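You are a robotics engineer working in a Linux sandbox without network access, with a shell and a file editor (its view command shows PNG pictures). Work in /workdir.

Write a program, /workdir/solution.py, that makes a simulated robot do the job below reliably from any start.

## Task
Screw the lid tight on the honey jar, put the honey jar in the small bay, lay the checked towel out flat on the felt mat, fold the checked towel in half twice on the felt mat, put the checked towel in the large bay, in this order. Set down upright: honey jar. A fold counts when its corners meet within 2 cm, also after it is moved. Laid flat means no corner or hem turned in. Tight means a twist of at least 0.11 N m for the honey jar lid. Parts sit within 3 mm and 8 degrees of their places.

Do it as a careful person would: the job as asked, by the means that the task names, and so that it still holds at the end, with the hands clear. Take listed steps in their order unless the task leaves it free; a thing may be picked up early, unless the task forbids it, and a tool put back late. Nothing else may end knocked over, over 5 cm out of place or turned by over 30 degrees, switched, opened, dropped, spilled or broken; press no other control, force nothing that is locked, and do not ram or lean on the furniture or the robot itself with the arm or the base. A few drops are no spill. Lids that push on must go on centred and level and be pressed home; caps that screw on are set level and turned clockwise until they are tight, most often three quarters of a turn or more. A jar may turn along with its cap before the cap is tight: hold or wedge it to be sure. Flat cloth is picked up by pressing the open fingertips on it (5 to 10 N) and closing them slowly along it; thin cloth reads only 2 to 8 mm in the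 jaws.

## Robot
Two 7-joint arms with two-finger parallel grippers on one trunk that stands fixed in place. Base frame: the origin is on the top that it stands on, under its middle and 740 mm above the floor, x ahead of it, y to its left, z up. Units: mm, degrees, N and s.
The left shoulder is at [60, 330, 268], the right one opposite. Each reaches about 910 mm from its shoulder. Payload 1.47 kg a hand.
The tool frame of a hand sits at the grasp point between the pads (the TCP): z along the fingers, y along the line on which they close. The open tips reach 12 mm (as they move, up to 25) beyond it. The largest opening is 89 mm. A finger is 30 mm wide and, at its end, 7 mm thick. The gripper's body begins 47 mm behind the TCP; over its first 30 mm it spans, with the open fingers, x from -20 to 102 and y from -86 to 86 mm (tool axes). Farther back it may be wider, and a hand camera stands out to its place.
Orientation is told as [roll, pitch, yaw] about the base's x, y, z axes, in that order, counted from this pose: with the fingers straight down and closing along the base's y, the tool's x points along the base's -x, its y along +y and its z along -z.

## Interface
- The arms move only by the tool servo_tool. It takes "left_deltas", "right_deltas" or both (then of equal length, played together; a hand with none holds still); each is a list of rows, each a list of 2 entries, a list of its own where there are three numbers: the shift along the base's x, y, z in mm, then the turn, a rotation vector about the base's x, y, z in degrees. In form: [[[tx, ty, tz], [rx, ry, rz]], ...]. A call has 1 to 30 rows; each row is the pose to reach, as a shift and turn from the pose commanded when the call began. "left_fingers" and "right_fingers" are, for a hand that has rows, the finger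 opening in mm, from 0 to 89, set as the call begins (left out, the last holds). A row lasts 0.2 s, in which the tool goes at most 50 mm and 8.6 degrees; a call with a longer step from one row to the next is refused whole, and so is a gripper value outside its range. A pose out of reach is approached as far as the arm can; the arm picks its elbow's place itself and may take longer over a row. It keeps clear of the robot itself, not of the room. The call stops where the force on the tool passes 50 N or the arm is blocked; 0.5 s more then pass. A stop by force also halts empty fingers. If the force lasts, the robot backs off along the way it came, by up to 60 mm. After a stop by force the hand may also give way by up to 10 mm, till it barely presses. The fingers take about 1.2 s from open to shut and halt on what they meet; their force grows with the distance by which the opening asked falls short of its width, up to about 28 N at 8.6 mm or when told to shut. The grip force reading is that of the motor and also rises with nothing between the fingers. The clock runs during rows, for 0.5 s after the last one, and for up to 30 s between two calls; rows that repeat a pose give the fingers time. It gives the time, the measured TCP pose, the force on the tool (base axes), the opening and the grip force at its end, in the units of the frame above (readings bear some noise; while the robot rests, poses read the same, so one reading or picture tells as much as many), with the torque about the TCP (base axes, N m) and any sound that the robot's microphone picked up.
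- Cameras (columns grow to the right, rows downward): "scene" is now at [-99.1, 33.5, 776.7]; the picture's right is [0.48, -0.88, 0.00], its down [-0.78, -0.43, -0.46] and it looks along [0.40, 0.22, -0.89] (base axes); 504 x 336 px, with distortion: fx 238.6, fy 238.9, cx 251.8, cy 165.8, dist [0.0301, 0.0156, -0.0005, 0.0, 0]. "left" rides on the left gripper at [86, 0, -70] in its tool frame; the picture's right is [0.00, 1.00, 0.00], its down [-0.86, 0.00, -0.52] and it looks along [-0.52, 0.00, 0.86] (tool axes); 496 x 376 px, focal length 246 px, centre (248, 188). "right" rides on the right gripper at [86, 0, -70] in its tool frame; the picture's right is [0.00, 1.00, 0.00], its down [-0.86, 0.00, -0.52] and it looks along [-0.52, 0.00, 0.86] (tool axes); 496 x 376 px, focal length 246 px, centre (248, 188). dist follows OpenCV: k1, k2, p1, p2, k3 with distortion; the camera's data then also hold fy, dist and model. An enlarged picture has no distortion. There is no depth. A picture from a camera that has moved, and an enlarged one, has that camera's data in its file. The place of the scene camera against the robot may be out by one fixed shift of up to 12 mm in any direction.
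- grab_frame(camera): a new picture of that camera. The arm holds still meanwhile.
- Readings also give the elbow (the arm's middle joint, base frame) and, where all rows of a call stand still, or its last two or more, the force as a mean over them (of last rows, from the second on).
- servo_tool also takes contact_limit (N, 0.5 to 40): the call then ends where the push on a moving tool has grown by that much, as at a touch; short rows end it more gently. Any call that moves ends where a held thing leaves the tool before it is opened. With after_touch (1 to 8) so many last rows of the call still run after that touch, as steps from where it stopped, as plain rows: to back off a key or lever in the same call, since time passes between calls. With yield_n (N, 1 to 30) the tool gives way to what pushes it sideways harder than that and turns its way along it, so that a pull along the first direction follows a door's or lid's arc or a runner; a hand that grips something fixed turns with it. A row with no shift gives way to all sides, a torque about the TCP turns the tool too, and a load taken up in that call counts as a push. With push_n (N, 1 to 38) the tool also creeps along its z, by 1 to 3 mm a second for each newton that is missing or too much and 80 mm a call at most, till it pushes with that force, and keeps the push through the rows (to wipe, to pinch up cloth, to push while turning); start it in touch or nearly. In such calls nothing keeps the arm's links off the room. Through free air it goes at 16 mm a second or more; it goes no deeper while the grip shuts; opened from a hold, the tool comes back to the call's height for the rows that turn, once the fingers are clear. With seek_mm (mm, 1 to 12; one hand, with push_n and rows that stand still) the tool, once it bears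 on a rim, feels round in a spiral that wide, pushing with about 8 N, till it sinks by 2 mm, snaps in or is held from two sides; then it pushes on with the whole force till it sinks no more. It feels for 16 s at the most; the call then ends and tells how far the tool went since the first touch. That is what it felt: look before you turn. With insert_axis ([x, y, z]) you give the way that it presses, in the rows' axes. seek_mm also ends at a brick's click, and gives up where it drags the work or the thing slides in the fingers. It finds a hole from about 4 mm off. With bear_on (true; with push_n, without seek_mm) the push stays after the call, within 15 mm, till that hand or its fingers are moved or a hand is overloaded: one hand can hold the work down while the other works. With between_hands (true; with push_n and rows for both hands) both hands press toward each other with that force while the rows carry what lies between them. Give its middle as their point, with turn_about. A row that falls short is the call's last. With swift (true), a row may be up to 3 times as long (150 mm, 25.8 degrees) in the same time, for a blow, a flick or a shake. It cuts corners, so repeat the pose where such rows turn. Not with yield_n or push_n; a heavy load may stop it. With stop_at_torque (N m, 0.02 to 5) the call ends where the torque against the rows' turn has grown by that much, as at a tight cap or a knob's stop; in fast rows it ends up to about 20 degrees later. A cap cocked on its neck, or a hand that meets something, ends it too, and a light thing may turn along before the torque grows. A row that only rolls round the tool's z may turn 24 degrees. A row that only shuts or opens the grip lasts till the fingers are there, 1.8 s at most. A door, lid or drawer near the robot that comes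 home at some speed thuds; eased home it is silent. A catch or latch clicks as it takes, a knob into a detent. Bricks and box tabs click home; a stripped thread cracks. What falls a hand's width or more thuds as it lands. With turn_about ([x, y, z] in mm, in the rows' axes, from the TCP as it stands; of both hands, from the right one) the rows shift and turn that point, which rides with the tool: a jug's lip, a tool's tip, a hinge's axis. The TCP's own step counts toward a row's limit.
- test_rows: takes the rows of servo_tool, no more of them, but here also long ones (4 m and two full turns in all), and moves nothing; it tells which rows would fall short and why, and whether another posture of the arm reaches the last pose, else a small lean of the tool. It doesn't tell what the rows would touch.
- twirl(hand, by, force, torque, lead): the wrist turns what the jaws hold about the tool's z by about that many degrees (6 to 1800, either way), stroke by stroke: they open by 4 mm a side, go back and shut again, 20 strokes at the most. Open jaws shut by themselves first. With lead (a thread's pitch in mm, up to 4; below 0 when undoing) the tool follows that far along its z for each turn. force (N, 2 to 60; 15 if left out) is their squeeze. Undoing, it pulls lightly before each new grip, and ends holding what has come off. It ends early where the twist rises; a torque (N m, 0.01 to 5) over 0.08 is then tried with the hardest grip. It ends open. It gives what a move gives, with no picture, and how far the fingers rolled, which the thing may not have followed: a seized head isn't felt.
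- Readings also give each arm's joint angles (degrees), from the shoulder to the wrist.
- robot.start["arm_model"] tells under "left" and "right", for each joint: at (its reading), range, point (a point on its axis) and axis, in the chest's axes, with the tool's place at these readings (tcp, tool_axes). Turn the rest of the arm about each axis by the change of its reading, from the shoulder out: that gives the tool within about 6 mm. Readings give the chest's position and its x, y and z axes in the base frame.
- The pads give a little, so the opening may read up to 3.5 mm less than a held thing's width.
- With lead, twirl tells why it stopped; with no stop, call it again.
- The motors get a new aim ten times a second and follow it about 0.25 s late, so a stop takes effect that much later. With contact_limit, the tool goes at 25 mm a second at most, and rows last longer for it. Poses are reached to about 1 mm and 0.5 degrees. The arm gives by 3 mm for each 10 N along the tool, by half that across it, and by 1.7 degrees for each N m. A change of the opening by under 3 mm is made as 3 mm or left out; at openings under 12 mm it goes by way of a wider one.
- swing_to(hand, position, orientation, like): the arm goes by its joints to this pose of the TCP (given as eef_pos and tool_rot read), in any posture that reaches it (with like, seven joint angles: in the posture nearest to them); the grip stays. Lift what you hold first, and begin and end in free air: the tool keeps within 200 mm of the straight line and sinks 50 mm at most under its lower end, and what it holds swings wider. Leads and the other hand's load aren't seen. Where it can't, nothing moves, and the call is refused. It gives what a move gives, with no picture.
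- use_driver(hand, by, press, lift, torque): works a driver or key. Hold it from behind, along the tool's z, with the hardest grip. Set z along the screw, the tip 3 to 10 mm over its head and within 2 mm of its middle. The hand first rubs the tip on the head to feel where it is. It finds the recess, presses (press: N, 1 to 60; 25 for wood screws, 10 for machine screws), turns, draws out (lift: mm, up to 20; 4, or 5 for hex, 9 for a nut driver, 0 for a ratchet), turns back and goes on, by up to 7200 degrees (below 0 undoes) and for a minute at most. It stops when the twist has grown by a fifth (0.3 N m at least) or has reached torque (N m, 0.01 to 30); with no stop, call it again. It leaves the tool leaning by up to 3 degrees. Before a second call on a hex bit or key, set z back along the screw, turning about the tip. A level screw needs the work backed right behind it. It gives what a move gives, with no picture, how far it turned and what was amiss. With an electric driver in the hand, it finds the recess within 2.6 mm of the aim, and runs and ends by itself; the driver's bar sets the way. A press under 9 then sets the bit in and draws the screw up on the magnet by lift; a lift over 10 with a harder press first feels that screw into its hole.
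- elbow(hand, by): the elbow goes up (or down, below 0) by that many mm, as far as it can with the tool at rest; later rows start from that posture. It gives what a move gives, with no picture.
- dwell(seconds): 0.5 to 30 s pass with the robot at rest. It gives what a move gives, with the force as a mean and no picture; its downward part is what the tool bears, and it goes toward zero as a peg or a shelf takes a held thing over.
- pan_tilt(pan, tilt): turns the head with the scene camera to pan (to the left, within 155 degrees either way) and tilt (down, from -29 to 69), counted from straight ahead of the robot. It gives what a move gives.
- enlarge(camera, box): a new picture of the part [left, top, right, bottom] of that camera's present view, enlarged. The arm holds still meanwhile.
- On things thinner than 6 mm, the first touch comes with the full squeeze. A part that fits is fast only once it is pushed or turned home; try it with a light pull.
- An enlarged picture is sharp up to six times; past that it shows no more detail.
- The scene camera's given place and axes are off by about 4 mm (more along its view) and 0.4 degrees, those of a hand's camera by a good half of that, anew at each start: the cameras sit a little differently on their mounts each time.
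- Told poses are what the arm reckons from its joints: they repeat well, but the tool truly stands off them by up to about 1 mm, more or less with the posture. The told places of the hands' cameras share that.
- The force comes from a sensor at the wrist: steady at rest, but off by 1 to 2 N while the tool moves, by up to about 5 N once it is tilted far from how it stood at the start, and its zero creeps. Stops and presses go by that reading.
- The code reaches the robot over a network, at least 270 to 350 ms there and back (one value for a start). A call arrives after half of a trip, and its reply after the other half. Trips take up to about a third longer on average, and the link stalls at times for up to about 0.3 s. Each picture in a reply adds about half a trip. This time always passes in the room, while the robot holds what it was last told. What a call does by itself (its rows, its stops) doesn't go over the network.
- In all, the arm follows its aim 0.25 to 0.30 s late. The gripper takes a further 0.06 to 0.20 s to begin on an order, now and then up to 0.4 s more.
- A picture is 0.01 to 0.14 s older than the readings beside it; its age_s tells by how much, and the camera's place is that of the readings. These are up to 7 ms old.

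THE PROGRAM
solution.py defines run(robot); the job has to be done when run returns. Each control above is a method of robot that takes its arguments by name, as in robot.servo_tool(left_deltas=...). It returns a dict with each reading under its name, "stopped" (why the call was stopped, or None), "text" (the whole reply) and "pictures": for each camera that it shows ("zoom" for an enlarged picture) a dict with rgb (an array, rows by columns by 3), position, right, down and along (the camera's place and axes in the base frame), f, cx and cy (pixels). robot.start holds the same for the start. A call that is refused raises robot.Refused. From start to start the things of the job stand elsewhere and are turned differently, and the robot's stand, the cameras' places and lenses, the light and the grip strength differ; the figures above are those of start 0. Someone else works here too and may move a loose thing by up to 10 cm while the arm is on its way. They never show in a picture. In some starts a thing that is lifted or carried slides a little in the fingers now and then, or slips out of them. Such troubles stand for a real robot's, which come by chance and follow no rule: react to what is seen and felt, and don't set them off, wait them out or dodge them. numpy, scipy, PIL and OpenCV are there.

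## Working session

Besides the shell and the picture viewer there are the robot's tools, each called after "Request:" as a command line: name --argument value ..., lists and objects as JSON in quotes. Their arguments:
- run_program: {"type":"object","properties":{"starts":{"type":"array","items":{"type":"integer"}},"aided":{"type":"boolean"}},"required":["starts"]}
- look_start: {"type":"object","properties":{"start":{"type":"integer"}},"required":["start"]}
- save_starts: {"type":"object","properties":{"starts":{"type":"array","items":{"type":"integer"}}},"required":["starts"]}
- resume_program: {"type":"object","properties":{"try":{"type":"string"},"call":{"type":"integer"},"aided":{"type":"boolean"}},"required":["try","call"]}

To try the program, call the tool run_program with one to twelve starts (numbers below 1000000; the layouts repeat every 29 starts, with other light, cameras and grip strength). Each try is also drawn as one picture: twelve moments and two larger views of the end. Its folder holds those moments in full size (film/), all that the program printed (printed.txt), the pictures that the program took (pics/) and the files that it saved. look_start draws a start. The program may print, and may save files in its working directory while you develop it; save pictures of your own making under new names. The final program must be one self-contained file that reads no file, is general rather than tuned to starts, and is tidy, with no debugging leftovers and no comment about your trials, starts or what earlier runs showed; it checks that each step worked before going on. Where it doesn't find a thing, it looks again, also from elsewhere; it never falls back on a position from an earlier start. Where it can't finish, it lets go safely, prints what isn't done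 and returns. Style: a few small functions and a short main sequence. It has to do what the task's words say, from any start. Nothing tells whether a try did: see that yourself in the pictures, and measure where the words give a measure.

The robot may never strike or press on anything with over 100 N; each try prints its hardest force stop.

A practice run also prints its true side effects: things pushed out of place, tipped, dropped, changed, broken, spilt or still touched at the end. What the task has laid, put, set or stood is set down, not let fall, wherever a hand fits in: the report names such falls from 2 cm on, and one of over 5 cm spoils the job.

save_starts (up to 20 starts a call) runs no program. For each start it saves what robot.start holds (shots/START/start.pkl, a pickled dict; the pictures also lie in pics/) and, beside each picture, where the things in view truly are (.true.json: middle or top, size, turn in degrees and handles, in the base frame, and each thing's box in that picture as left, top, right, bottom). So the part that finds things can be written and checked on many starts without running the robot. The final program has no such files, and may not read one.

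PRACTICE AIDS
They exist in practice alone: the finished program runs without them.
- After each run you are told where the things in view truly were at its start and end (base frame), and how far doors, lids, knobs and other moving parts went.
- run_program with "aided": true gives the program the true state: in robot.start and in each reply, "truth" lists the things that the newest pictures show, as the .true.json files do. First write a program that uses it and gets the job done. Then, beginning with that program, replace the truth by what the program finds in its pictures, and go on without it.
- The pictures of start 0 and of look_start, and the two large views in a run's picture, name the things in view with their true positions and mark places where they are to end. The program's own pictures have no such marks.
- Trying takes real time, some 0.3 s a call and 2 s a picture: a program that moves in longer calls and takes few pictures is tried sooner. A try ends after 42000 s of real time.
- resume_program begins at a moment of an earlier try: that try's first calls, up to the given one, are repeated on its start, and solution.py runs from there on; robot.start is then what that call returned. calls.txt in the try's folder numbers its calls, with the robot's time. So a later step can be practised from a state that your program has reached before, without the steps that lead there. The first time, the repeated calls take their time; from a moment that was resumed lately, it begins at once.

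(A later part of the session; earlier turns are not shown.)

Request:
run_program --starts '[24,25,27,28,31,34,35,41,45,51,52,55]' --aided true

```text
start 24: the program ran to its end; ended at 747 s after 380 calls; force stops 0; side effects: gift towel is still touched; picture: runs/059_start24/film.png
truly, at the start (base frame, mm): honey jar middle [316.0, -204.0, 31.0], turned -8.0 degrees; honey jar lid middle [239.0, -219.0, 6.0], turned 156.0 degrees; small bay top [427.0, 585.0, 6.0], turned 90.0 degrees; checked towel middle [306.0, 238.0, 27.0], its own corners [[186.0, 171.0, 8.0], [239.0, 290.0, 4.0], [403.0, 272.0, 4.0], [338.0, 232.0, 56.0]], 22% lying open; felt mat top [265.0, 160.0, 3.0], turned 90.0 degrees; gift tray middle [275.0, 585.0, 20.0], turned -90.0 degrees
truly, at the end (base frame, mm): honey jar middle [458.0, -219.0, 25.0], turned 122.0 degrees; honey jar lid middle [481.0, -205.0, 25.0], turned 122.0 degrees; checked towel middle [356.0, -332.0, 41.0], its own corners [[302.0, -494.0, 148.0], [340.0, -118.0, 7.0], [293.0, -166.0, 1.0], [332.0, -500.0, 130.0]], 26% lying open; felt mat top [265.0, 160.0, 3.0], turned 90.0 degrees
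TROUBLE the jar was not found ['stow_jar', 'locate', 'search']
TROUBLE late

start 25: the program ran to its end; ended at 797 s after 375 calls; force stops 0; side effects: gift towel is still touched; picture: runs/059_start25/film.png
truly, at the start (base frame, mm): honey jar middle [333.0, -352.0, 31.0], turned -42.0 degrees; honey jar lid middle [227.0, -238.0, 6.0], turned 91.0 degrees; small bay top [427.0, 535.0, 6.0], turned 90.0 degrees; checked towel middle [286.0, 170.0, 24.0], its own corners [[180.0, 77.0, 9.0], [230.0, 193.0, 4.0], [362.0, 233.0, 4.0], [427.0, 144.0, 4.0]], 25% lying open; felt mat top [265.0, 110.0, 3.0], turned 90.0 degrees; gift tray middle [275.0, 535.0, 20.0], turned -90.0 degrees
truly, at the end (base frame, mm): honey jar middle [428.0, 532.0, 37.0], turned -14.0 degrees; honey jar lid middle [428.0, 532.0, 64.0], turned -139.0 degrees; small bay top [427.0, 535.0, 6.0], turned 90.0 degrees; checked towel middle [554.0, 4.0, 47.0], its own corners [[544.0, -107.0, -112.0], [539.0, 246.0, 115.0], [499.0, 110.0, -107.0], [558.0, -242.0, 113.0]], 24% lying open; felt mat top [265.0, 110.0, 3.0], turned 90.0 degrees; gift tray middle [275.0, 535.0, 20.0], turned -90.0 degrees
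TROUBLE late

start 27: the program ran to its end; ended at 789 s after 391 calls; force stops 0; side effects: gift towel is still touched; picture: runs/059_start27/film.png
truly, at the start (base frame, mm): honey jar middle [133.0, -249.0, 31.0], turned 158.0 degrees; honey jar lid middle [255.0, -190.0, 6.0], turned -171.0 degrees; small bay top [477.0, 585.0, 6.0], turned 90.0 degrees; checked towel middle [371.0, 226.0, 23.0], its own corners [[299.0, 95.0, 4.0], [307.0, 245.0, 4.0], [454.0, 269.0, 4.0], [518.0, 165.0, 4.0]], 29% lying open; felt mat top [315.0, 160.0, 3.0], turned 90.0 degrees; gift tray middle [325.0, 585.0, 20.0], turned -90.0 degrees
truly, at the end (base frame, mm): honey jar middle [476.0, 584.0, 37.0], turned -179.0 degrees; small bay top [477.0, 585.0, 6.0], turned 90.0 degrees; checked towel middle [429.0, 124.0, 9.0], its own corners [[509.0, -84.0, 7.0], [515.0, 321.0, 4.0], [534.0, 292.0, 3.0], [535.0, -36.0, 4.0]], 47% lying open; felt mat top [315.0, 160.0, 3.0], turned 90.0 degrees
TROUBLE late

start 28: the program ran to its end; ended at 740 s after 362 calls; force stops 0; side effects: gift towel is still touched; picture: runs/059_start28/film.png
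truly, at the start (base frame, mm): honey jar middle [389.0, -268.0, 31.0], turned 112.0 degrees; honey jar lid middle [239.0, -265.0, 6.0], turned 88.0 degrees; small bay top [427.0, 535.0, 6.0], turned 90.0 degrees; checked towel middle [328.0, 83.0, 24.0], its own corners [[207.0, 16.0, 5.0], [275.0, 119.0, 4.0], [426.0, 153.0, 4.0], [447.0, -5.0, 4.0]], 29% lying open; felt mat top [265.0, 110.0, 3.0], turned 90.0 degrees; gift tray middle [275.0, 535.0, 20.0], turned -90.0 degrees
truly, at the end (base frame, mm): honey jar middle [425.0, 535.0, 37.0], turned 134.0 degrees; honey jar lid middle [425.0, 535.0, 64.0], turned -150.0 degrees; small bay top [427.0, 535.0, 6.0], turned 90.0 degrees; checked towel middle [421.0, 73.0, -2.0], its own corners [[539.0, 304.0, -41.0], [526.0, -131.0, -70.0], [278.0, -164.0, 4.0], [276.0, 290.0, 4.0]], 80% lying open; felt mat top [265.0, 110.0, 3.0], turned 90.0 degrees; large bay top [230.0, 535.0, 6.0], turned 90.0 degrees; gift tray middle [275.0, 535.0, 20.0], turned -90.0 degrees
TROUBLE late

start 31: the program ran to its end; ended at 791 s after 388 calls; force stops 2, the hardest at 61 N; side effects: none; picture: runs/059_start31/film.png
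truly, at the start (base frame, mm): honey jar middle [203.0, -225.0, 31.0], turned -80.0 degrees; honey jar lid middle [373.0, -234.0, 6.0], turned 128.0 degrees; small bay top [427.0, 535.0, 6.0], turned 90.0 degrees; checked towel middle [244.0, 157.0, 24.0], its own corners [[109.0, 134.0, 12.0], [196.0, 207.0, 4.0], [356.0, 174.0, 4.0], [263.0, 82.0, 14.0]], 27% lying open; felt mat top [265.0, 110.0, 3.0], turned 90.0 degrees; gift tray middle [275.0, 535.0, 20.0], turned -90.0 degrees
truly, at the end (base frame, mm): honey jar middle [427.0, 534.0, 37.0], turned -55.0 degrees; honey jar lid middle [427.0, 534.0, 64.0], turned -114.0 degrees; small bay top [427.0, 535.0, 6.0], turned 90.0 degrees; checked towel middle [432.0, 68.0, -7.0], its own corners [[273.0, 291.0, 6.0], [289.0, -154.0, 12.0], [542.0, -153.0, -81.0], [523.0, 293.0, -68.0]], 81% lying open; felt mat top [265.0, 110.0, 3.0], turned 90.0 degrees; gift tray middle [275.0, 535.0, 20.0], turned -90.0 degrees
TROUBLE late

start 34: the program ran to its end; ended at 811 s after 426 calls; force stops 0; side effects: gift towel is still touched; picture: runs/059_start34/film.png
truly, at the start (base frame, mm): honey jar middle [412.0, -234.0, 31.0], turned -64.0 degrees; honey jar lid middle [390.0, -146.0, 6.0], turned -106.0 degrees; small bay top [477.0, 585.0, 6.0], turned 90.0 degrees; checked towel middle [347.0, 233.0, 24.0], its own corners [[257.0, 125.0, 4.0], [292.0, 246.0, 4.0], [417.0, 311.0, 22.0], [489.0, 189.0, 4.0]], 27% lying open; felt mat top [315.0, 160.0, 3.0], turned 90.0 degrees; large bay top [280.0, 585.0, 6.0], turned 90.0 degrees; gift tray middle [325.0, 585.0, 20.0], turned -90.0 degrees
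truly, at the end (base frame, mm): honey jar middle [478.0, 587.0, 37.0], turned -48.0 degrees; honey jar lid middle [478.0, 587.0, 64.0], turned 2.0 degrees; small bay top [477.0, 585.0, 6.0], turned 90.0 degrees; checked towel middle [309.0, 303.0, 36.0], its own corners [[199.0, 340.0, 4.0], [294.0, 69.0, 4.0], [384.0, 164.0, 4.0], [345.0, 473.0, 162.0]], 37% lying open; felt mat top [315.0, 160.0, 3.0], turned 90.0 degrees; large bay top [280.0, 585.0, 6.0], turned 90.0 degrees; gift tray middle [325.0, 585.0, 20.0], turned -90.0 degrees
TROUBLE late

start 35: the program ran to its end; ended at 760 s after 357 calls; force stops 0; side effects: gift towel is still touched; picture: runs/059_start35/film.png
truly, at the start (base frame, mm): honey jar middle [435.0, -250.0, 31.0], turned 1.0 degrees; honey jar lid middle [167.0, -214.0, 6.0], turned 3.0 degrees; small bay top [477.0, 585.0, 6.0], turned 90.0 degrees; checked towel middle [317.0, 205.0, 25.0], its own corners [[242.0, 91.0, 4.0], [272.0, 225.0, 4.0], [409.0, 278.0, 4.0], [403.0, 172.0, 4.0]], 22% lying open; felt mat top [315.0, 160.0, 3.0], turned 90.0 degrees; large bay top [280.0, 585.0, 6.0], turned 90.0 degrees
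truly, at the end (base frame, mm): honey jar middle [478.0, 586.0, 37.0], turned 35.0 degrees; checked towel middle [392.0, 124.0, 4.0], its own corners [[226.0, -99.0, 4.0], [224.0, 346.0, 8.0], [553.0, 352.0, 1.0], [553.0, -102.0, 7.0]], 100% lying open; felt mat top [315.0, 160.0, 3.0], turned 90.0 degrees; large bay top [280.0, 585.0, 6.0], turned 90.0 degrees; gift tray middle [325.0, 585.0, 20.0], turned -90.0 degrees; candle middle [-105.0, -340.0, 50.0], turned 70.0 degrees
TROUBLE late

start 41: the program ran to its end; ended at 541 s after 267 calls; force stops 1, the hardest at 63 N; side effects: none; picture: runs/059_start41/film.png
truly, at the start (base frame, mm): honey jar middle [387.0, -280.0, 31.0], turned -117.0 degrees; honey jar lid middle [132.0, -240.0, 6.0], turned -91.0 degrees; small bay top [427.0, 535.0, 6.0], turned 90.0 degrees; checked towel middle [300.0, 174.0, 24.0], its own corners [[185.0, 93.0, 4.0], [249.0, 198.0, 4.0], [415.0, 220.0, 8.0], [334.0, 136.0, 56.0]], 25% lying open; felt mat top [265.0, 110.0, 3.0], turned 90.0 degrees; large bay top [230.0, 535.0, 6.0], turned 90.0 degrees
truly, at the end (base frame, mm): honey jar middle [426.0, 533.0, 37.0], turned -93.0 degrees; honey jar lid middle [426.0, 533.0, 64.0], turned 33.0 degrees; small bay top [427.0, 535.0, 6.0], turned 90.0 degrees; checked towel middle [266.0, 532.0, 10.0], its own corners [[158.0, 453.0, 10.0], [175.0, 447.0, 7.0], [161.0, 449.0, 8.0], [155.0, 459.0, 10.0]], 26% lying open; felt mat top [265.0, 110.0, 3.0], turned 90.0 degrees; large bay top [230.0, 535.0, 6.0], turned 90.0 degrees; gift tray middle [275.0, 535.0, 20.0], turned -90.0 degrees
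DONE

start 45: the program ran to its end; ended at 778 s after 378 calls; force stops 0; side effects: gift towel is still touched; picture: runs/059_start45/film.png
truly, at the start (base frame, mm): honey jar middle [323.0, -274.0, 31.0], turned -44.0 degrees; honey jar lid middle [96.0, -224.0, 6.0], turned -103.0 degrees; small bay top [377.0, 535.0, 6.0], turned 90.0 degrees; checked towel middle [185.0, 184.0, 26.0], its own corners [[104.0, 80.0, 5.0], [138.0, 209.0, 4.0], [267.0, 272.0, 4.0], [229.0, 126.0, 26.0]], 21% lying open; felt mat top [215.0, 110.0, 3.0], turned 90.0 degrees; gift tray middle [225.0, 535.0, 20.0], turned -90.0 degrees
truly, at the end (base frame, mm): honey jar middle [377.0, 536.0, 37.0], turned -26.0 degrees; honey jar lid middle [377.0, 536.0, 64.0], turned 15.0 degrees; small bay top [377.0, 535.0, 6.0], turned 90.0 degrees; checked towel middle [335.0, 67.0, 8.0], its own corners [[450.0, -65.0, 1.0], [442.0, 205.0, 14.0], [424.0, 266.0, 4.0], [404.0, -144.0, 8.0]], 47% lying open; felt mat top [215.0, 110.0, 3.0], turned 90.0 degrees
TROUBLE late

start 51: the program ran to its end; ended at 556 s after 277 calls; force stops 0; side effects: none; picture: runs/059_start51/film.png
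truly, at the start (base frame, mm): honey jar middle [299.0, -147.0, 31.0], turned -149.0 degrees; honey jar lid middle [187.0, -107.0, 6.0], turned 35.0 degrees; small bay top [477.0, 685.0, 6.0], turned 90.0 degrees; checked towel middle [308.0, 206.0, 26.0], its own corners [[177.0, 171.0, 6.0], [269.0, 247.0, 4.0], [426.0, 249.0, 6.0], [408.0, 105.0, 4.0]], 25% lying open; large bay top [280.0, 685.0, 6.0], turned 90.0 degrees; gift tray middle [325.0, 685.0, 20.0], turned -90.0 degrees
truly, at the end (base frame, mm): honey jar middle [476.0, 685.0, 37.0], turned -127.0 degrees; honey jar lid middle [476.0, 685.0, 64.0], turned 157.0 degrees; small bay top [477.0, 685.0, 6.0], turned 90.0 degrees; checked towel middle [310.0, 690.0, 11.0], its own corners [[217.0, 609.0, 7.0], [208.0, 631.0, 15.0], [186.0, 610.0, 7.0], [185.0, 634.0, 7.0]], 27% lying open; felt mat top [315.0, 260.0, 3.0], turned 90.0 degrees; large bay top [280.0, 685.0, 6.0], turned 90.0 degrees; gift tray middle [325.0, 685.0, 20.0], turned -90.0 degrees
DONE

start 52: the program ran to its end; ended at 799 s after 400 calls; force stops 0; side effects: gift towel is still touched; picture: runs/059_start52/film.png
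truly, at the start (base frame, mm): honey jar middle [218.0, -140.0, 31.0], turned 33.0 degrees; honey jar lid middle [417.0, -165.0, 6.0], turned -105.0 degrees; small bay top [427.0, 635.0, 6.0], turned 90.0 degrees; checked towel middle [284.0, 294.0, 25.0], its own corners [[174.0, 213.0, 8.0], [255.0, 304.0, 4.0], [386.0, 359.0, 4.0], [337.0, 293.0, 28.0]], 23% lying open; felt mat top [265.0, 210.0, 3.0], turned 90.0 degrees; gift tray middle [275.0, 635.0, 20.0], turned -90.0 degrees
truly, at the end (base frame, mm): checked towel middle [370.0, 174.0, 5.0], its own corners [[446.0, 403.0, 6.0], [445.0, -53.0, 6.0], [445.0, -55.0, 4.0], [445.0, 402.0, 4.0]], 49% lying open; felt mat top [265.0, 210.0, 3.0], turned 90.0 degrees; gift tray middle [275.0, 635.0, 20.0], turned -90.0 degrees
TROUBLE late

start 55: the program ran to its end; ended at 751 s after 353 calls; force stops 0; side effects: gift towel is still touched; picture: runs/059_start55/film.png
truly, at the start (base frame, mm): honey jar middle [386.0, -314.0, 31.0], turned 72.0 degrees; honey jar lid middle [141.0, -236.0, 6.0], turned 50.0 degrees; small bay top [427.0, 535.0, 6.0], turned 90.0 degrees; checked towel middle [227.0, 121.0, 25.0], its own corners [[112.0, 42.0, 4.0], [176.0, 149.0, 4.0], [328.0, 190.0, 4.0], [277.0, 121.0, 39.0]], 23% lying open; gift tray middle [275.0, 535.0, 20.0], turned -90.0 degrees
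truly, at the end (base frame, mm): honey jar middle [428.0, 533.0, 37.0], turned 102.0 degrees; honey jar lid middle [428.0, 533.0, 64.0], turned -179.0 degrees; small bay top [427.0, 535.0, 6.0], turned 90.0 degrees; checked towel middle [309.0, 2.0, 9.0], its own corners [[226.0, -242.0, 29.0], [461.0, 127.0, 8.0], [210.0, 265.0, 4.0], [453.0, -98.0, 8.0]], 56% lying open; felt mat top [265.0, 110.0, 3.0], turned 90.0 degrees; candle middle [-155.0, -390.0, 50.0], turned 70.0 degrees; candle middle [-135.0, -460.0, 35.0], turned 104.0 degrees; gift tray middle [275.0, 535.0, 20.0], turned -90.0 degrees
TROUBLE late
```

```bash
cd /workdir && python3 tmp/sum.py 059 2>&1 | cut -c1-900
```

```text
== 24: #16<close_jar: the fingers landed on something at th> #90<stow_jar: stopped in row 4 (left hand): the held> #105<stow_jar: the jar was not found> #107<TROUBLE the jar was not found ['stow_jar', 'loca> sp469 sp426 tr220/228/231 #178near451:2,2 #197flat1.02:6,9,4,-9:5 sp433 #224FIRST172x466(true 6,3) #240ben42/w2.8/m-14 #259ben42/w2.8/m-14 #278ben15/w4.0/m-0 #301SECOND218x259(gap 99) #301<the second fold is not even> #325<no corner of the towel was found> #380<TROUBLE late>
== 25: sp469 sp441 tr219/203/181 #143near460:1,3 #162flat1.03:6,6,9,12:17 sp440 tr228/226/221 #192near461:2,2 #211flat1.04:9,10,5,11:5 sp438 #238FIRST176x470(true 2,4) #254ben44/w2.7/m-16 #273ben11/w3.6/m-3 #297SECOND189x266(gap 48) #297<the second fold is not even> sp469 sp443 tr148/186/214 sp470 #375<TROUBLE late>
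== 27: sp470 sp442 tr234/236/233 #138near456:1,1 #157flat1.03:5,10,8,2:3 sp435 #184FIRST172x467(true 4,2) #200ben39/w2.8/m-11 #219ben-45/w3.2/m-3 #242SECOND178x269(gap 49) #242<the second fold is not even> sp470 sp428 tr204/215/223 #313near463:4,2 #332flat1.03:11,12,4,7:5 sp435 #359FIRST174x470(true 1,2) #375ben41/w2.8/m-10 #391<TROUBLE late>
== 28: sp470 sp266 sp470 sp396 tr234/239/243 #162near462:1,1 #181flat1.03:8,12,8,-2:5 sp436 #208FIRST176x465(true 3,3) #224ben44/w2.4/m-15 #243ben40/w2.7/m-10 #262ben14/w4.8/m-4 #286SECOND190x284(gap 110) #286<the second fold is not even> sp469 sp413 tr234/239/239 #357near456:2,1 #362<TROUBLE late>
== 31: #20<close_jar: the jar is not in the right hand> sp470 sp435 tr208/194/163 sp470 sp433 tr231/233/232 #220near460:2,2 #239flat1.04:6,14,4,6:6 sp436 #267FIRST176x466(true 11,3) #283ben40/w2.3/m-18 #302ben25/w11.7/m-3 #321ben24/w12.1/m-10 #323<the strip's hems could not be pinched> sp436 sp470 sp438 tr220/223/228 #388<TROUBLE late>
== 34: sp470 sp412 tr263/256/244 #135near457:1,1 #154flat1.05:12,14,13,8:7 sp438 #181FIRST173x469(true 3,3) #197ben38/w2.3/m-13 #216ben35/w3.2/m-18 #235ben33/w3.2/m-19 #237<the strip's hems could not be pinched> sp435 sp469 sp436 tr224/228/231 #311near464:7,3 #330flat1.04:10,14,11,8:9 sp436 #357FIRST176x471(true 5,3) #373ben37/w2.3/m-16 #392ben17/w3.6/m-3 #415SECOND190x258(gap 51) #415<the second fold is not even> #426<TROUBLE late>
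== 35: sp405 sp470 sp419 tr233/235/232 #142near457:5,4 #161flat1.02:6,4,11,2:10 sp437 #188FIRST174x468(true 7,15) #204ben34/w2.3/m-14 #223ben10/w3.0/m-8 #246SECOND196x264(gap 61) #246<the second fold is not even> sp469 sp427 tr214/202/184 #317near456:100,6 sp440 tr219/220/220 #347near464:3,4 #357<TROUBLE late>
== 41: sp397 sp470 sp431 tr205/213/216 #148near459:2,4 #167flat1.03:8,14,10,-2:5 sp436 #194FIRST174x465(true 3,4) #210ben12/w4.0/m-13 #233SECOND173x241(gap 21) #255CLAMP3.2(gap 21) #267LAID(gap 23) #267<DONE>
== 45: sp470 sp372 tr214/230/248 #127near389:5,10 #155<the towel slipped from the left hand> sp374 sp430 sp471 sp430 tr189/213/231 #252near457:16,1 sp441 tr214/227/228 #282near462:2,2 #301flat1.03:6,13,5,6:8 sp432 #328FIRST177x468(true 17,2) #344ben42/w2.4/m-18 #363ben43/w2.7/m-13 #378<TROUBLE late>
== 51: sp469 sp440 tr227/227/227 #139near455:0,1 #158flat1.04:5,11,9,6:4 sp437 #185FIRST175x467(true 5,3) #201ben34/w2.9/m-8 #220ben1/w4.3/m-7 #243SECOND184x236(gap 33) #265CLAMP3.2(gap 33) #277LAID(gap 40) #277<DONE>
== 52: sp469 sp423 tr228/217/214 #175near456:14,4 sp436 tr229/230/231 #205near461:2,0 #224flat1.05:12,16,11,8:5 sp436 #251FIRST176x467(true 5,3) #267ben44/w2.7/m-18 #286ben40/w2.7/m-15 #305ben38/w2.7/m-10 #307<the strip's hems could not be pinched> sp459 sp441 tr222/226/227 #363near460:3,0 #382flat1.06:12,16,13,7:6 sp433 #400<TROUBLE late>
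== 55: sp470 sp416 tr215/202/180 #131near350:2,2 sp335 sp470 sp427 tr206/214/222 #196near458:4,1 #215flat1.04:4,10,9,9:4 sp436 #242FIRST176x468(true 3,5) #258ben34/w2.8/m-13 #277ben20/w5.9/m-8 #300SECOND203x246(gap 56) #300<the second fold is not even> sp395 sp469 #353<TROUBLE late>
```

```bash
cd /workdir && python3 tmp/seat.py | grep 059 | cut -c1-260
```

```text
059_start24 touch hand-6 d=[0, 0] z=61 t=0 | open d=[0, 0] z=61 t=0
059_start25 touch hand-11 d=[0, 0] z=65 t=0 | SEEK [-5.6, -0.9, -2.4] d=[0, 0] z=61 t=0 | open d=[0, 0] z=61 t=0
059_start27 touch hand0 d=[3, 1] z=67 t=11 | SEEK [-1.1, -2.1, -5.2] d=[0, 0] z=61 t=0 | open d=[0, 0] z=61 t=0
059_start28 touch hand-12 d=[2, -1] z=67 t=5 | SEEK [-5.2, 1.7, -5.5] d=[0, 0] z=61 t=0 | open d=[0, 0] z=61 t=0
059_start31 touch hand0 d=[-1, 0] z=66 t=0 | SEEK [-5.4, 2.9, -2.7] d=[0, 0] z=61 t=0 | open d=[0, 0] z=61 t=0
059_start34 touch hand0 d=[0, 0] z=61 t=0 | open d=[0, 0] z=61 t=0
059_start35 touch hand-19 d=[0, 0] z=65 t=0 | SEEK [0.1, -5.6, -2.7] d=[0, 0] z=61 t=0 | open d=[0, 0] z=61 t=0
059_start41 touch hand-28 d=[-1, -2] z=67 t=5 | SEEK [-5.5, -2.0, -3.8] d=[0, 0] z=61 t=0 | open d=[0, 0] z=61 t=0
059_start45 touch hand-28 d=[-1, 1] z=66 t=2 | SEEK [-5.4, -2.9, -2.6] d=[0, 1] z=61 t=0 | open d=[0, 0] z=61 t=0
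059_start51 touch hand0 d=[0, 0] z=61 t=0 | open d=[0, 0] z=61 t=0
059_start52 touch hand0 d=[1, -1] z=66 t=7 | SEEK [2.7, -5.6, -6.7] d=[0, 0] z=61 t=0 | open d=[0, 0] z=61 t=0
059_start55 touch hand-27 d=[0, 0] z=65 t=0 | SEEK [-0.8, 5.1, -0.1] d=[0, 0] z=61 t=1 | open d=[0, 0] z=61 t=0
```

```bash
cd /workdir; wc -l src/*.py; cat src/a_motion.py
```

```text
  235 src/a_motion.py
  249 src/b_vision.py
   62 src/c_moves.py
  199 src/d_jar.py
  167 src/e_cloth.py
  150 src/f_towel.py
  166 src/g_fold.py
   41 src/h_main.py
 1269 total
"""Close the honey jar, stow it, then spread, fold and stow the checked towel."""
import cv2
import numpy as np
from scipy.spatial.transform import Rotation

HANDS = ("left", "right")
OTHER = {"left": "right", "right": "left"}
SIDE = {"left": 1, "right": -1}
SHOULDER = {hand: np.array([60.0, 330.0 * SIDE[hand], 268.0]) for hand in HANDS}
UPPER_ARM, FOREARM, WRIST_OFFSET, HAND_LENGTH = 297.6, 351.0, 76.0, 247.0
FINGER_REACH, FINGER_HALF_WIDTH = 24.5, 15.0
FINGERS_DOWN = np.diag([-1.0, 1.0, -1.0])
AHEAD, LEFTWARD = np.eye(2)
OPEN = 89
PEDESTALS = [(SHOULDER[hand][:2], 67, 0, 340) for hand in HANDS] + [(np.array([15.0, 0.0]), 85, 0, 340)]
FINGER_IN_VIEW = np.array([[0, 376], [0, 325], [55, 305], [118, 216], [158, 216], [170, 275], [145, 376]])
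FINGER_END_IN_VIEW = np.array([[102, 270], [126, 233], [139.5, 233], [145.5, 236], [155, 275]])

LID_WIDTH, LID_HEIGHT, LID_ON_JAR, JAR_HEIGHT = 49.0, 12.0, 65.5, 62.0
TOWEL_SIZE = (325.0, 452.0)
LAYER = 1.5
MAT_SIZE, MAT_TOP = (410.0, 550.0), 3.0
TRAY_SIZE, TRAY_HEIGHT, TRAY_FLOOR = (400.0, 244.0), 40.0, 6.0
TRAY_DIVIDER, SMALL_BAY, LARGE_BAY = 107.0, 152.0, -45.0


class Trouble(Exception):
    """A step did not work."""


# ---------------------------------------------------------------- poses
# A pose is [x, y, z, tilt about x, tilt about y, yaw]: the hand points down,
# turns by the yaw, and is then tilted by that rotation vector.

def unit(v):
    return np.asarray(v, float) / max(np.linalg.norm(v), 1e-9)


def heading(v):
    return np.degrees(np.arctan2(v[1], v[0]))


def direction(angle):
    return np.array([np.cos(np.radians(angle)), np.sin(np.radians(angle))])


def bearing(hand, point):
    return heading(np.asarray(point[:2]) - SHOULDER[hand][:2])


def radius(hand, point):
    return np.linalg.norm(np.asarray(point[:2]) - SHOULDER[hand][:2])


def rotation(pose):
    tilt = Rotation.from_rotvec([pose[3], pose[4], 0], degrees=True)
    return tilt * Rotation.from_euler("z", pose[5], degrees=True)


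def tool_axes(pose):
    return rotation(pose).as_matrix() @ FINGERS_DOWN


def as_pose(point, turn, about):
    """The pose for this rotation, with the yaw counted nearest to `about`."""
    up = turn.apply([0, 0, 1])
    tilt = Rotation.from_rotvec(unit(np.cross([0, 0, 1], up)) * np.arccos(np.clip(up[2], -1, 1)))
    yaw = heading((tilt.inv() * turn).apply([1, 0, 0]))
    return np.array([*point, *tilt.as_rotvec(degrees=True)[:2], about + (yaw - about + 180) % 360 - 180])


def swivel(pose, pivot, target, turn=(0, 0, 0)):
    """The pose turned about the pivot by a rotation vector, and shifted so that the pivot comes to the target."""
    spin = Rotation.from_rotvec(turn, degrees=True)
    return as_pose(target + spin.apply(pose[:3] - pivot), spin * rotation(pose), pose[5] + turn[2])


def placed(pose, xy=None, z=None):
    """The pose moved to another place or height, turned as before."""
    pose = np.array(pose, float)
    if xy is not None:
        pose[:2] = xy[:2]
    if z is not None:
        pose[2] = z
    return pose


def across(v):
    return np.array([-v[1], v[0]])


def yaw_along(line, about):
    """The yaw nearest to `about` at which the fingers close across the line."""
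    return about + (heading(line) - about + 90) % 180 - 90


def reach(hand, point, yaw, axis=None, lean=0):
    """A pose at the point, tilted about the axis no further from `lean` than the arm needs.

    The wrist must be neither too near the shoulder nor too far from it, and the
    elbow must stay ahead of the wall behind the robot.
    """
    out = np.append(direction(bearing(hand, point)), 0)
    axis = np.array([out[1], -out[0], 0]) if axis is None else np.append(axis[:2], 0)
    angles = np.arange(-60.0, 61.0)
    along = Rotation.from_rotvec(np.outer(angles, axis), degrees=True).apply([0, 0, -1])
    offset = out - (along @ out)[:, None] * along
    offset /= np.linalg.norm(offset, axis=1, keepdims=True)
    wrist = np.asarray(point) - HAND_LENGTH * along - WRIST_OFFSET * offset - SHOULDER[hand]
    span, level = np.linalg.norm(wrist, axis=1), np.hypot(wrist[:, 0], wrist[:, 1])
    bend = np.arccos(np.clip((UPPER_ARM**2 + span**2 - FOREARM**2) / (2 * UPPER_ARM * span), -1, 1))
    rise = np.arctan2(wrist[:, 2], level) + bend
    elbow_x = SHOULDER[hand][0] + UPPER_ARM * np.cos(rise) * wrist[:, 0] / np.maximum(level, 1)
    strain = np.maximum(0, 165 - span) + np.maximum(0, span - 620) + np.maximum(0, -55 - elbow_x)
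    strain += np.maximum(0, 100 - wrist @ out)
    angle = angles[np.argmin(strain + 0.05 * np.abs(angles - lean))]
    return np.array([*point, *(angle * axis[:2]), yaw], float)


def touching_point(pose):
    """Where on the finger ends, in the tool's axes, a hand in this pose bears on the table."""
    slant = np.clip(tool_axes(pose)[2, 0] / 0.3, -1, 1)
    return np.array([-0.6 * FINGER_HALF_WIDTH * slant, 0, FINGER_REACH])


def tip_offset(pose, point=None):
    """From the TCP to that point of the finger ends, taken at their lowest height."""
    axes = tool_axes(pose)
    offset = axes @ (touching_point(pose) if point is None else point)
    offset[2] = FINGER_REACH * axes[2, 2] - FINGER_HALF_WIDTH * abs(axes[2, 0])
    return offset


def tips_at(pose, xy, z, point=None):
    """The pose shifted so that the finger ends come to this place and height."""
    return np.append(np.append(xy, z) - tip_offset(pose, point), pose[3:])


def leaning(xy, toward, lean, yaw, z=MAT_TOP + LAYER):
    """The pose with the wrist leaning that way, in which the lower corners of the finger ends come to this place."""
    pose = np.array([0, 0, 0, *(lean * across(toward)), yaw], float)
    return tips_at(pose, xy, z, [-FINGER_HALF_WIDTH * np.sign(tool_axes(pose)[2, 0]), 0, FINGER_REACH])


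# ---------------------------------------------------------------- the robot

class Rig:
    """The robot with its latest readings, moved by absolute poses."""

    def __init__(self, robot):
        self.robot = robot
        self.state = dict(robot.start)
        self.taken = {}  # hand: the pose in which it took the jar or the lid
        self.pinched = {}  # hand: the point of its finger ends that holds the towel
        self.camera_shifts = {hand: [] for hand in HANDS}

    def call(self, name, **args):
        try:
            reply = getattr(self.robot, name)(**args)
        except self.robot.Refused as refusal:
            raise Trouble(f"{name} was refused: {refusal}")
        self.state.update(reply)
        return reply

    def read(self, hand, name):
        return np.array(self.state[f"{hand}_{name}"], float)

    def width(self, hand):
        return self.state[f"{hand}_gripper_width"]

    def pose(self, hand):
        point = self.read(hand, "eef_pos")
        wound = bearing(hand, point) + 180 + SIDE[hand] * self.read(hand, "joint angles")[6]
        return as_pose(point, Rotation.from_euler("xyz", self.read(hand, "tool_rot"), degrees=True), wound)

    def move(self, ways, fingers=None, step=45, turn=8, rest=0, may_stop=False, **options):
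        """Take each hand through its list of poses, in step with the other."""
        rows = {hand: [self.pose(hand)] for hand in ways}
        for goals in zip(*ways.values()):
            gaps = [goal - rows[hand][-1] for hand, goal in zip(ways, goals)]
            count = max(max(np.linalg.norm(g[:3]) / step, np.linalg.norm(g[3:]) / turn) for g in gaps)
            for hand, goal in zip(ways, goals):
                rows[hand] += list(np.linspace(rows[hand][-1], goal, int(count) + 2)[1:])
        for hand in ways:
            rows[hand] += rows[hand][-1:] * rest
        for first in range(0, len(next(iter(rows.values()))) - 1, 30):
            args = {f"{hand}_fingers": width for hand, width in (fingers or {}).items()}
            for hand in ways:
                base, *poses = rows[hand][first:first + 31]
                args[f"{hand}_deltas"] = [self.row(base, pose) for pose in poses]
            stopped = self.call("servo_tool", **args, **options)["stopped"]
            if stopped and not may_stop:
                raise Trouble(stopped)
            if stopped:
                return stopped
        return None

    @staticmethod
    def row(base, pose):
        turn = (rotation(pose) * rotation(base).inv()).as_rotvec(degrees=True)
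        return [(pose[:3] - base[:3]).tolist(), turn.tolist()]

    def go(self, hand, *poses, fingers=None, **options):
        return self.move({hand: poses}, None if fingers is None else {hand: fingers}, **options)

    def grip(self, hands, width, rows=1, **options):
        """Set the opening with the hands at rest."""
        for hand in hands:
            options[f"{hand}_deltas"] = [[[0, 0, 0], [0, 0, 0]]] * rows
            options[f"{hand}_fingers"] = width
        self.call("servo_tool", **options)

    def swing(self, hand, pose, like=None):
        """Go to the pose by the joints, ending with the elbow up unless told otherwise."""
        angle = bearing(hand, pose)
        like = like or [-SIDE[hand] * angle, 0, 0, 130, 0, 60, SIDE[hand] * (pose[5] - angle - 180)]
        reply = self.call("swing_to", hand=hand, position=pose[:3].tolist(), like=[float(a) for a in like],
                          orientation=rotation(pose).as_euler("xyz", degrees=True).tolist())
        if reply["stopped"]:
            raise Trouble(reply["stopped"])

    def picture(self, hand):
        """What the hand's camera sees, with the camera's place set right by the sight of the fingers."""
        picture = self.call("grab_frame", camera=hand)["pictures"][hand]
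        shifts = self.camera_shifts[hand]
        if self.width(hand) > OPEN - 1.5 and len(shifts) < 5:
            shifts.append(camera_shift(picture))
        error = np.median(shifts or [[0, 0, 0]], axis=0) @ np.array([picture[axis] for axis in ("right", "down", "along")])
        fingers = [FINGER_IN_VIEW, FINGER_IN_VIEW * [-1, 1] + [picture["rgb"].shape[1], 0]]
        return dict(picture, position=picture["position"] + error, fingers=fingers)

    def overview(self):
        """The table between the arms, as the head sees it."""
        self.call("pan_tilt", pan=0, tilt=60)
        return dict(self.call("enlarge", camera="scene", box=[156, 102, 348, 230])["pictures"]["zoom"], fingers=[])
```

```bash
cd /workdir; cat src/g_fold.py src/h_main.py
```

```text
# ---------------------------------------------------------------- folding and stowing the towel

STRIP_SIZE, PACKET_SIZE = (TOWEL_SIZE[0] / 2, TOWEL_SIZE[1]), (TOWEL_SIZE[0] / 2, TOWEL_SIZE[1] / 2)
CLAMP_OPENING, CLAMP_ASIDE = 70, 15


def see_side(rig, hand, table, near, outward, height, yaw, level=MAT_TOP):
    """The middle of the towel's side that faces outward, the way it truly faces, and the outline."""
    outline = find_towel(look(rig, hand, near, height, yaw), table, near, 1.3 * height + 40, level)
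    if outline is None:
        raise Trouble("the towel was not where it had been")
    ends = [outline[np.argmax(outline @ (0.6 * outward + way * across(outward)))] for way in (1, -1)]
    middle, outward = sum(ends) / 2, across(unit(ends[1] - ends[0]))
    close = outline[(np.abs((outline - middle) @ across(outward)) < 25) & ((outline - middle) @ outward > -45)]
    if not len(close):
        raise Trouble("the towel's side is not straight")
    print("side", ends)
    return middle + outward * np.median((close - middle) @ outward), outward, outline


def check_size(rig, table, size, name):
    outline = see_towel(rig, table)
    box = Box(outline)
    print(name, box.centre, box.size, area(outline) / box.size.prod())
    if not box.measures(np.add(size, 11), 15):
        raise Trouble(f"the {name} fold is not even")
    return box


def fold_lengthwise(rig, table, corners):
    """Lift the towel by the middles of its short sides, so that the halves hang together, and lay it down again."""
    for hand in HANDS:
        middle, yaw = (corners[1, SIDE[hand]] + corners[-1, SIDE[hand]]) / 2, 180 + 90 * SIDE[hand]
        middle, outward, _ = see_side(rig, hand, table, middle, SIDE[hand] * LEFTWARD, 160, yaw)
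        if not pinch(rig, hand, pinching(hand, middle - PAD_INSET * outward, across(outward), yaw)):
            raise Trouble("the towel's side could not be pinched")
    x, y, _ = between_tips(rig)
    span = hang_between(rig, [x, y, 180], span_of(rig) + 8) - 3
    carry_edge(rig, [[table.edge + 45, y, 180], [table.edge + 45, y, 50]], span)
    carry_edge(rig, [[table.edge - 130, y, 30], [table.edge - 200, y, MAT_TOP + 5]], span, step=25)
    release(rig, HANDS, 30)
    return check_size(rig, table, STRIP_SIZE, "first")


def pinch_hems(rig, hem, outward):
    """Pinch both layers at the strip's open side, and tell whether the lower one came along.

    The fingers first draw the upper hem back. Either the lower one clings to it, or it is
    left bare for the far corners of the fingers.
    """
    yaw = 180 + heading(outward)
    press(rig, "left", leaning(hem - 14 * outward, -outward, 7, yaw, MAT_TOP + 2 * LAYER), PINCH_OPENING, 4)
    rig.go("left", rig.pose("left") - [*(VARIANT.get("drag", 20) * outward), 0, 0, 0, 0], step=6, push_n=4)
    rise(rig, ["left"], 15)
    moved = cloth_ahead(rig.picture("left"), np.append(hem, MAT_TOP), outward, (-14, 14))
    if not pinch(rig, "left", leaning(hem + (moved - VARIANT.get("far", 6)) * outward, outward, 18, yaw)):
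        return False
    rise(rig, ["left"], 26)
    beneath = cloth_ahead(rig.picture("left"), tips(rig, "left") + [*(6 * outward), 0], outward, (-6, 0, 6))
    rise(rig, ["left"], -26)
    print("beneath", beneath, rig.width("left"), moved)
    if beneath > 21:
        release(rig, ["left"])
    return "left" in rig.pinched


def pinch_from_near(rig, low, opening=PINCH_OPENING):
    """Pinch with the right hand, which comes in from the robot's side, past the left one."""
    if np.linalg.norm(low[:3] - rig.pose("right")[:3]) > 100:
        travel(rig, "right", low + [-60, -120, 120, 0, 0, 0])
        rig.go("right", low + [-25, 0, 75, 0, 0, 0], fingers=opening)
    return pinch(rig, "right", low, opening)


def hold_middle(rig, table, strip):
    """Take the strip by its middle: the hems in the left hand, the crease in the right."""
    for _ in range(3):
        hem, outward, outline = see_side(rig, "left", table, strip.at(strip.size[0] / 2 - 20, 0), AHEAD, 230, 180, 5)
        if pinch_hems(rig, hem, outward):
            break
    else:
        raise Trouble("the strip's hems could not be pinched")
    depth = ((hem - outline[np.abs((outline - hem) @ across(outward)) < 25]) @ outward).max()
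    for inset in (14, 20, 26):
        if pinch_from_near(rig, leaning(hem - (depth - inset) * outward, -outward, 17, 360 + heading(outward))):
            return
    raise Trouble("the strip's crease could not be pinched")


def fold_across(rig, table, strip):
    """Lift the strip by its middle and lay it down doubled, with the new crease to the left."""
    hold_middle(rig, table, strip)
    x, y, _ = between_tips(rig)
    shift_pair(rig, [[x, y, 80]], step=30)
    apart = unit(tips(rig, "right") - tips(rig, "left"))
    rig.go("right", rig.pose("right") + [*(20 * apart), 0, 0, 0], contact_limit=1.5, may_stop=True)
    shift_pair(rig, [[x, y, 250]], step=30)
    x, end = table.edge - 160, max(200, table.mat.centre[1] - 45)
    shift_pair(rig, [[x, end - 280, 240]], -heading(-apart), rest=3)
    rig.picture("left")
    shift_pair(rig, [[x, end - 150, 140], [x, end - 45, 45]], step=25)
    slant = {"left": VARIANT.get("slant", 45), "right": 15}
    rig.move({hand: [swivel(rig.pose(hand), tips(rig, hand), [tips(rig, hand)[0], end, 20], [-slant[hand], 0, 0])]
              for hand in HANDS}, step=12, turn=6)
    slip_off(rig, HANDS)
    rig.go("right", rig.pose("right") + [-30, -150, 50, 0, 0, 0])
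    return check_size(rig, table, PACKET_SIZE, "second")


def scooping(xy, outward, z):
    """The slanted pose, open toward the cloth, in which the lower finger ends at this place and height."""
    pose = np.array([0, 0, 0, *(52 * across(outward)), 90 + heading(outward)])
    axes = tool_axes(pose)
    finger = [0, np.sign(axes[:2, 1] @ outward) * (CLAMP_OPENING / 2 + 7), FINGER_REACH - 7]
    return pose + np.append([*xy, z] - axes @ finger, [0, 0, 0])


def pinch_crease_end(rig, corner, outward):
    """Pinch the packet's corner where all its layers join."""
    inward = across(outward) * -1
    for opening in VARIANT.get("openings", (32, 44, 56)):
        low = leaning(corner + 9 * inward - (opening / 2 - 8) * outward, -inward, 22, 360 + heading(inward))
        if pinch_from_near(rig, low, opening):
            return
    raise Trouble("the folded towel's corner could not be pinched")


def clamp_packet(rig, table, packet):
    """Take all four layers flat between the left pads, while the right hand raises the crease by one end."""
    crease, outward, outline = see_side(rig, "left", table, packet.at(0, packet.size[1] / 2 - 20), LEFTWARD, 170, 180, 9)
    spot = crease - CLAMP_ASIDE * across(outward)
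    rig.go("left", scooping(spot + 70 * outward, outward, 90), fingers=CLAMP_OPENING)
    pinch_crease_end(rig, tip_of(outline, 0.8 * outward + across(outward))[0], outward)
    pinched = rig.pose("right")
    rig.go("right", pinched + [*(-10 * outward), 46, 0, 0, 0], step=20)
    check_pinches(rig)
    rig.go("left", scooping(spot + 30 * outward, outward, MAT_TOP + 10))
    rig.picture("left")
    rig.go("left", *(scooping(spot - inset * outward, outward, MAT_TOP + 3) for inset in (-15, VARIANT.get("depth", 32))), step=12)
    rig.go("right", placed(pinched, z=pinched[2] + 5), step=15)
    slip_off(rig, ["right"])
    rig.go("right", rig.pose("right") + [-30, -150, 50, 0, 0, 0])
    park(rig, "right")
    rig.grip(["left"], 0)
    rig.picture("left")
    rig.pinched["left"] = TIP_MIDDLE
    print("clamp", rig.width("left"))
    start = tips(rig, "left")[:2]
    carry(rig, {"left": [[*(start - inset * outward), z] for inset, z in ((10, 90), (60, 190), (80, 290))]}, step=30)


def lay_in_bay(rig, tray):
    """Lay the hanging towel in the large bay, drawing it over the near wall, which keeps its layers together."""
    wall, turn = -TRAY_SIZE[0] / 2, VARIANT.get("turn", 90)
    path = [[*tray.at(wall + ahead, CLAMP_ASIDE * turn / 90), z]
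            for ahead, z in ((-30, 275), (-30, 220), (10, 208), (70, 168), (190, 70), (250, 20))]
    yaw = 180 + turn + heading(tray.axes[0])
    rig.swing("left", holding("left", path[0], yaw, TIP_MIDDLE))
    rig.call("dwell", seconds=1.5)
    rig.picture("left")
    rig.go("left", *(holding("left", point, yaw, TIP_MIDDLE) for point in path[1:]), step=20)
    check_pinches(rig)
    rig.picture("left")
    slip_off(rig, ["left"])
    look(rig, "left", tray.at(LARGE_BAY + 80, 0), 240, 180)
    print("laid")
# ---------------------------------------------------------------- the job

def let_go(rig):
    """Put down whatever the hands hold, and raise them."""
    for hand in list(rig.taken):
        if holds_jar(rig, hand):
            withdraw(rig, hand)
            start, here = rig.taken[hand], rig.pose(hand)
            rig.go(hand, placed(here, z=165), placed(start, [400, (here[1] + start[1]) / 2], 165), placed(start, z=165))
            set_down(rig, hand, "jar", start)
    rig.taken.clear()
    for hand in [hand for hand in rig.pinched if rig.width(hand) < 0.7]:
        release(rig, [hand])
        park(rig, hand)
    if len(rig.pinched) == 2:
        carry_edge(rig, [[LANE, 60, 300], [LANE, 60, 60]], max(span_of(rig) - 40, 130))
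    for hand in rig.pinched if len(rig.pinched) == 1 else []:
        park(rig, OTHER[hand])
        carry(rig, {hand: [[*tips(rig, hand)[:2], 330], [LANE, 60, 450], [LANE, 60, 60]]})
    if rig.pinched:
        release(rig, list(rig.pinched))
    for hand in HANDS:
        open_up(rig, hand)


def keep_trying(rig, tries, step, *args):
    """Do a step; after trouble let go and begin it anew."""
    for left in reversed(range(tries)):
        try:
            return step(rig, *args)
        except Trouble as trouble:
            print(f"{step.__name__}: {trouble}")
            let_go(rig)
            if not left:
                raise


def fold_and_stow(rig, table):
    strip = fold_lengthwise(rig, table, spread(rig, table))
    clamp_packet(rig, table, fold_across(rig, table, strip))
    lay_in_bay(rig, table.tray)
```

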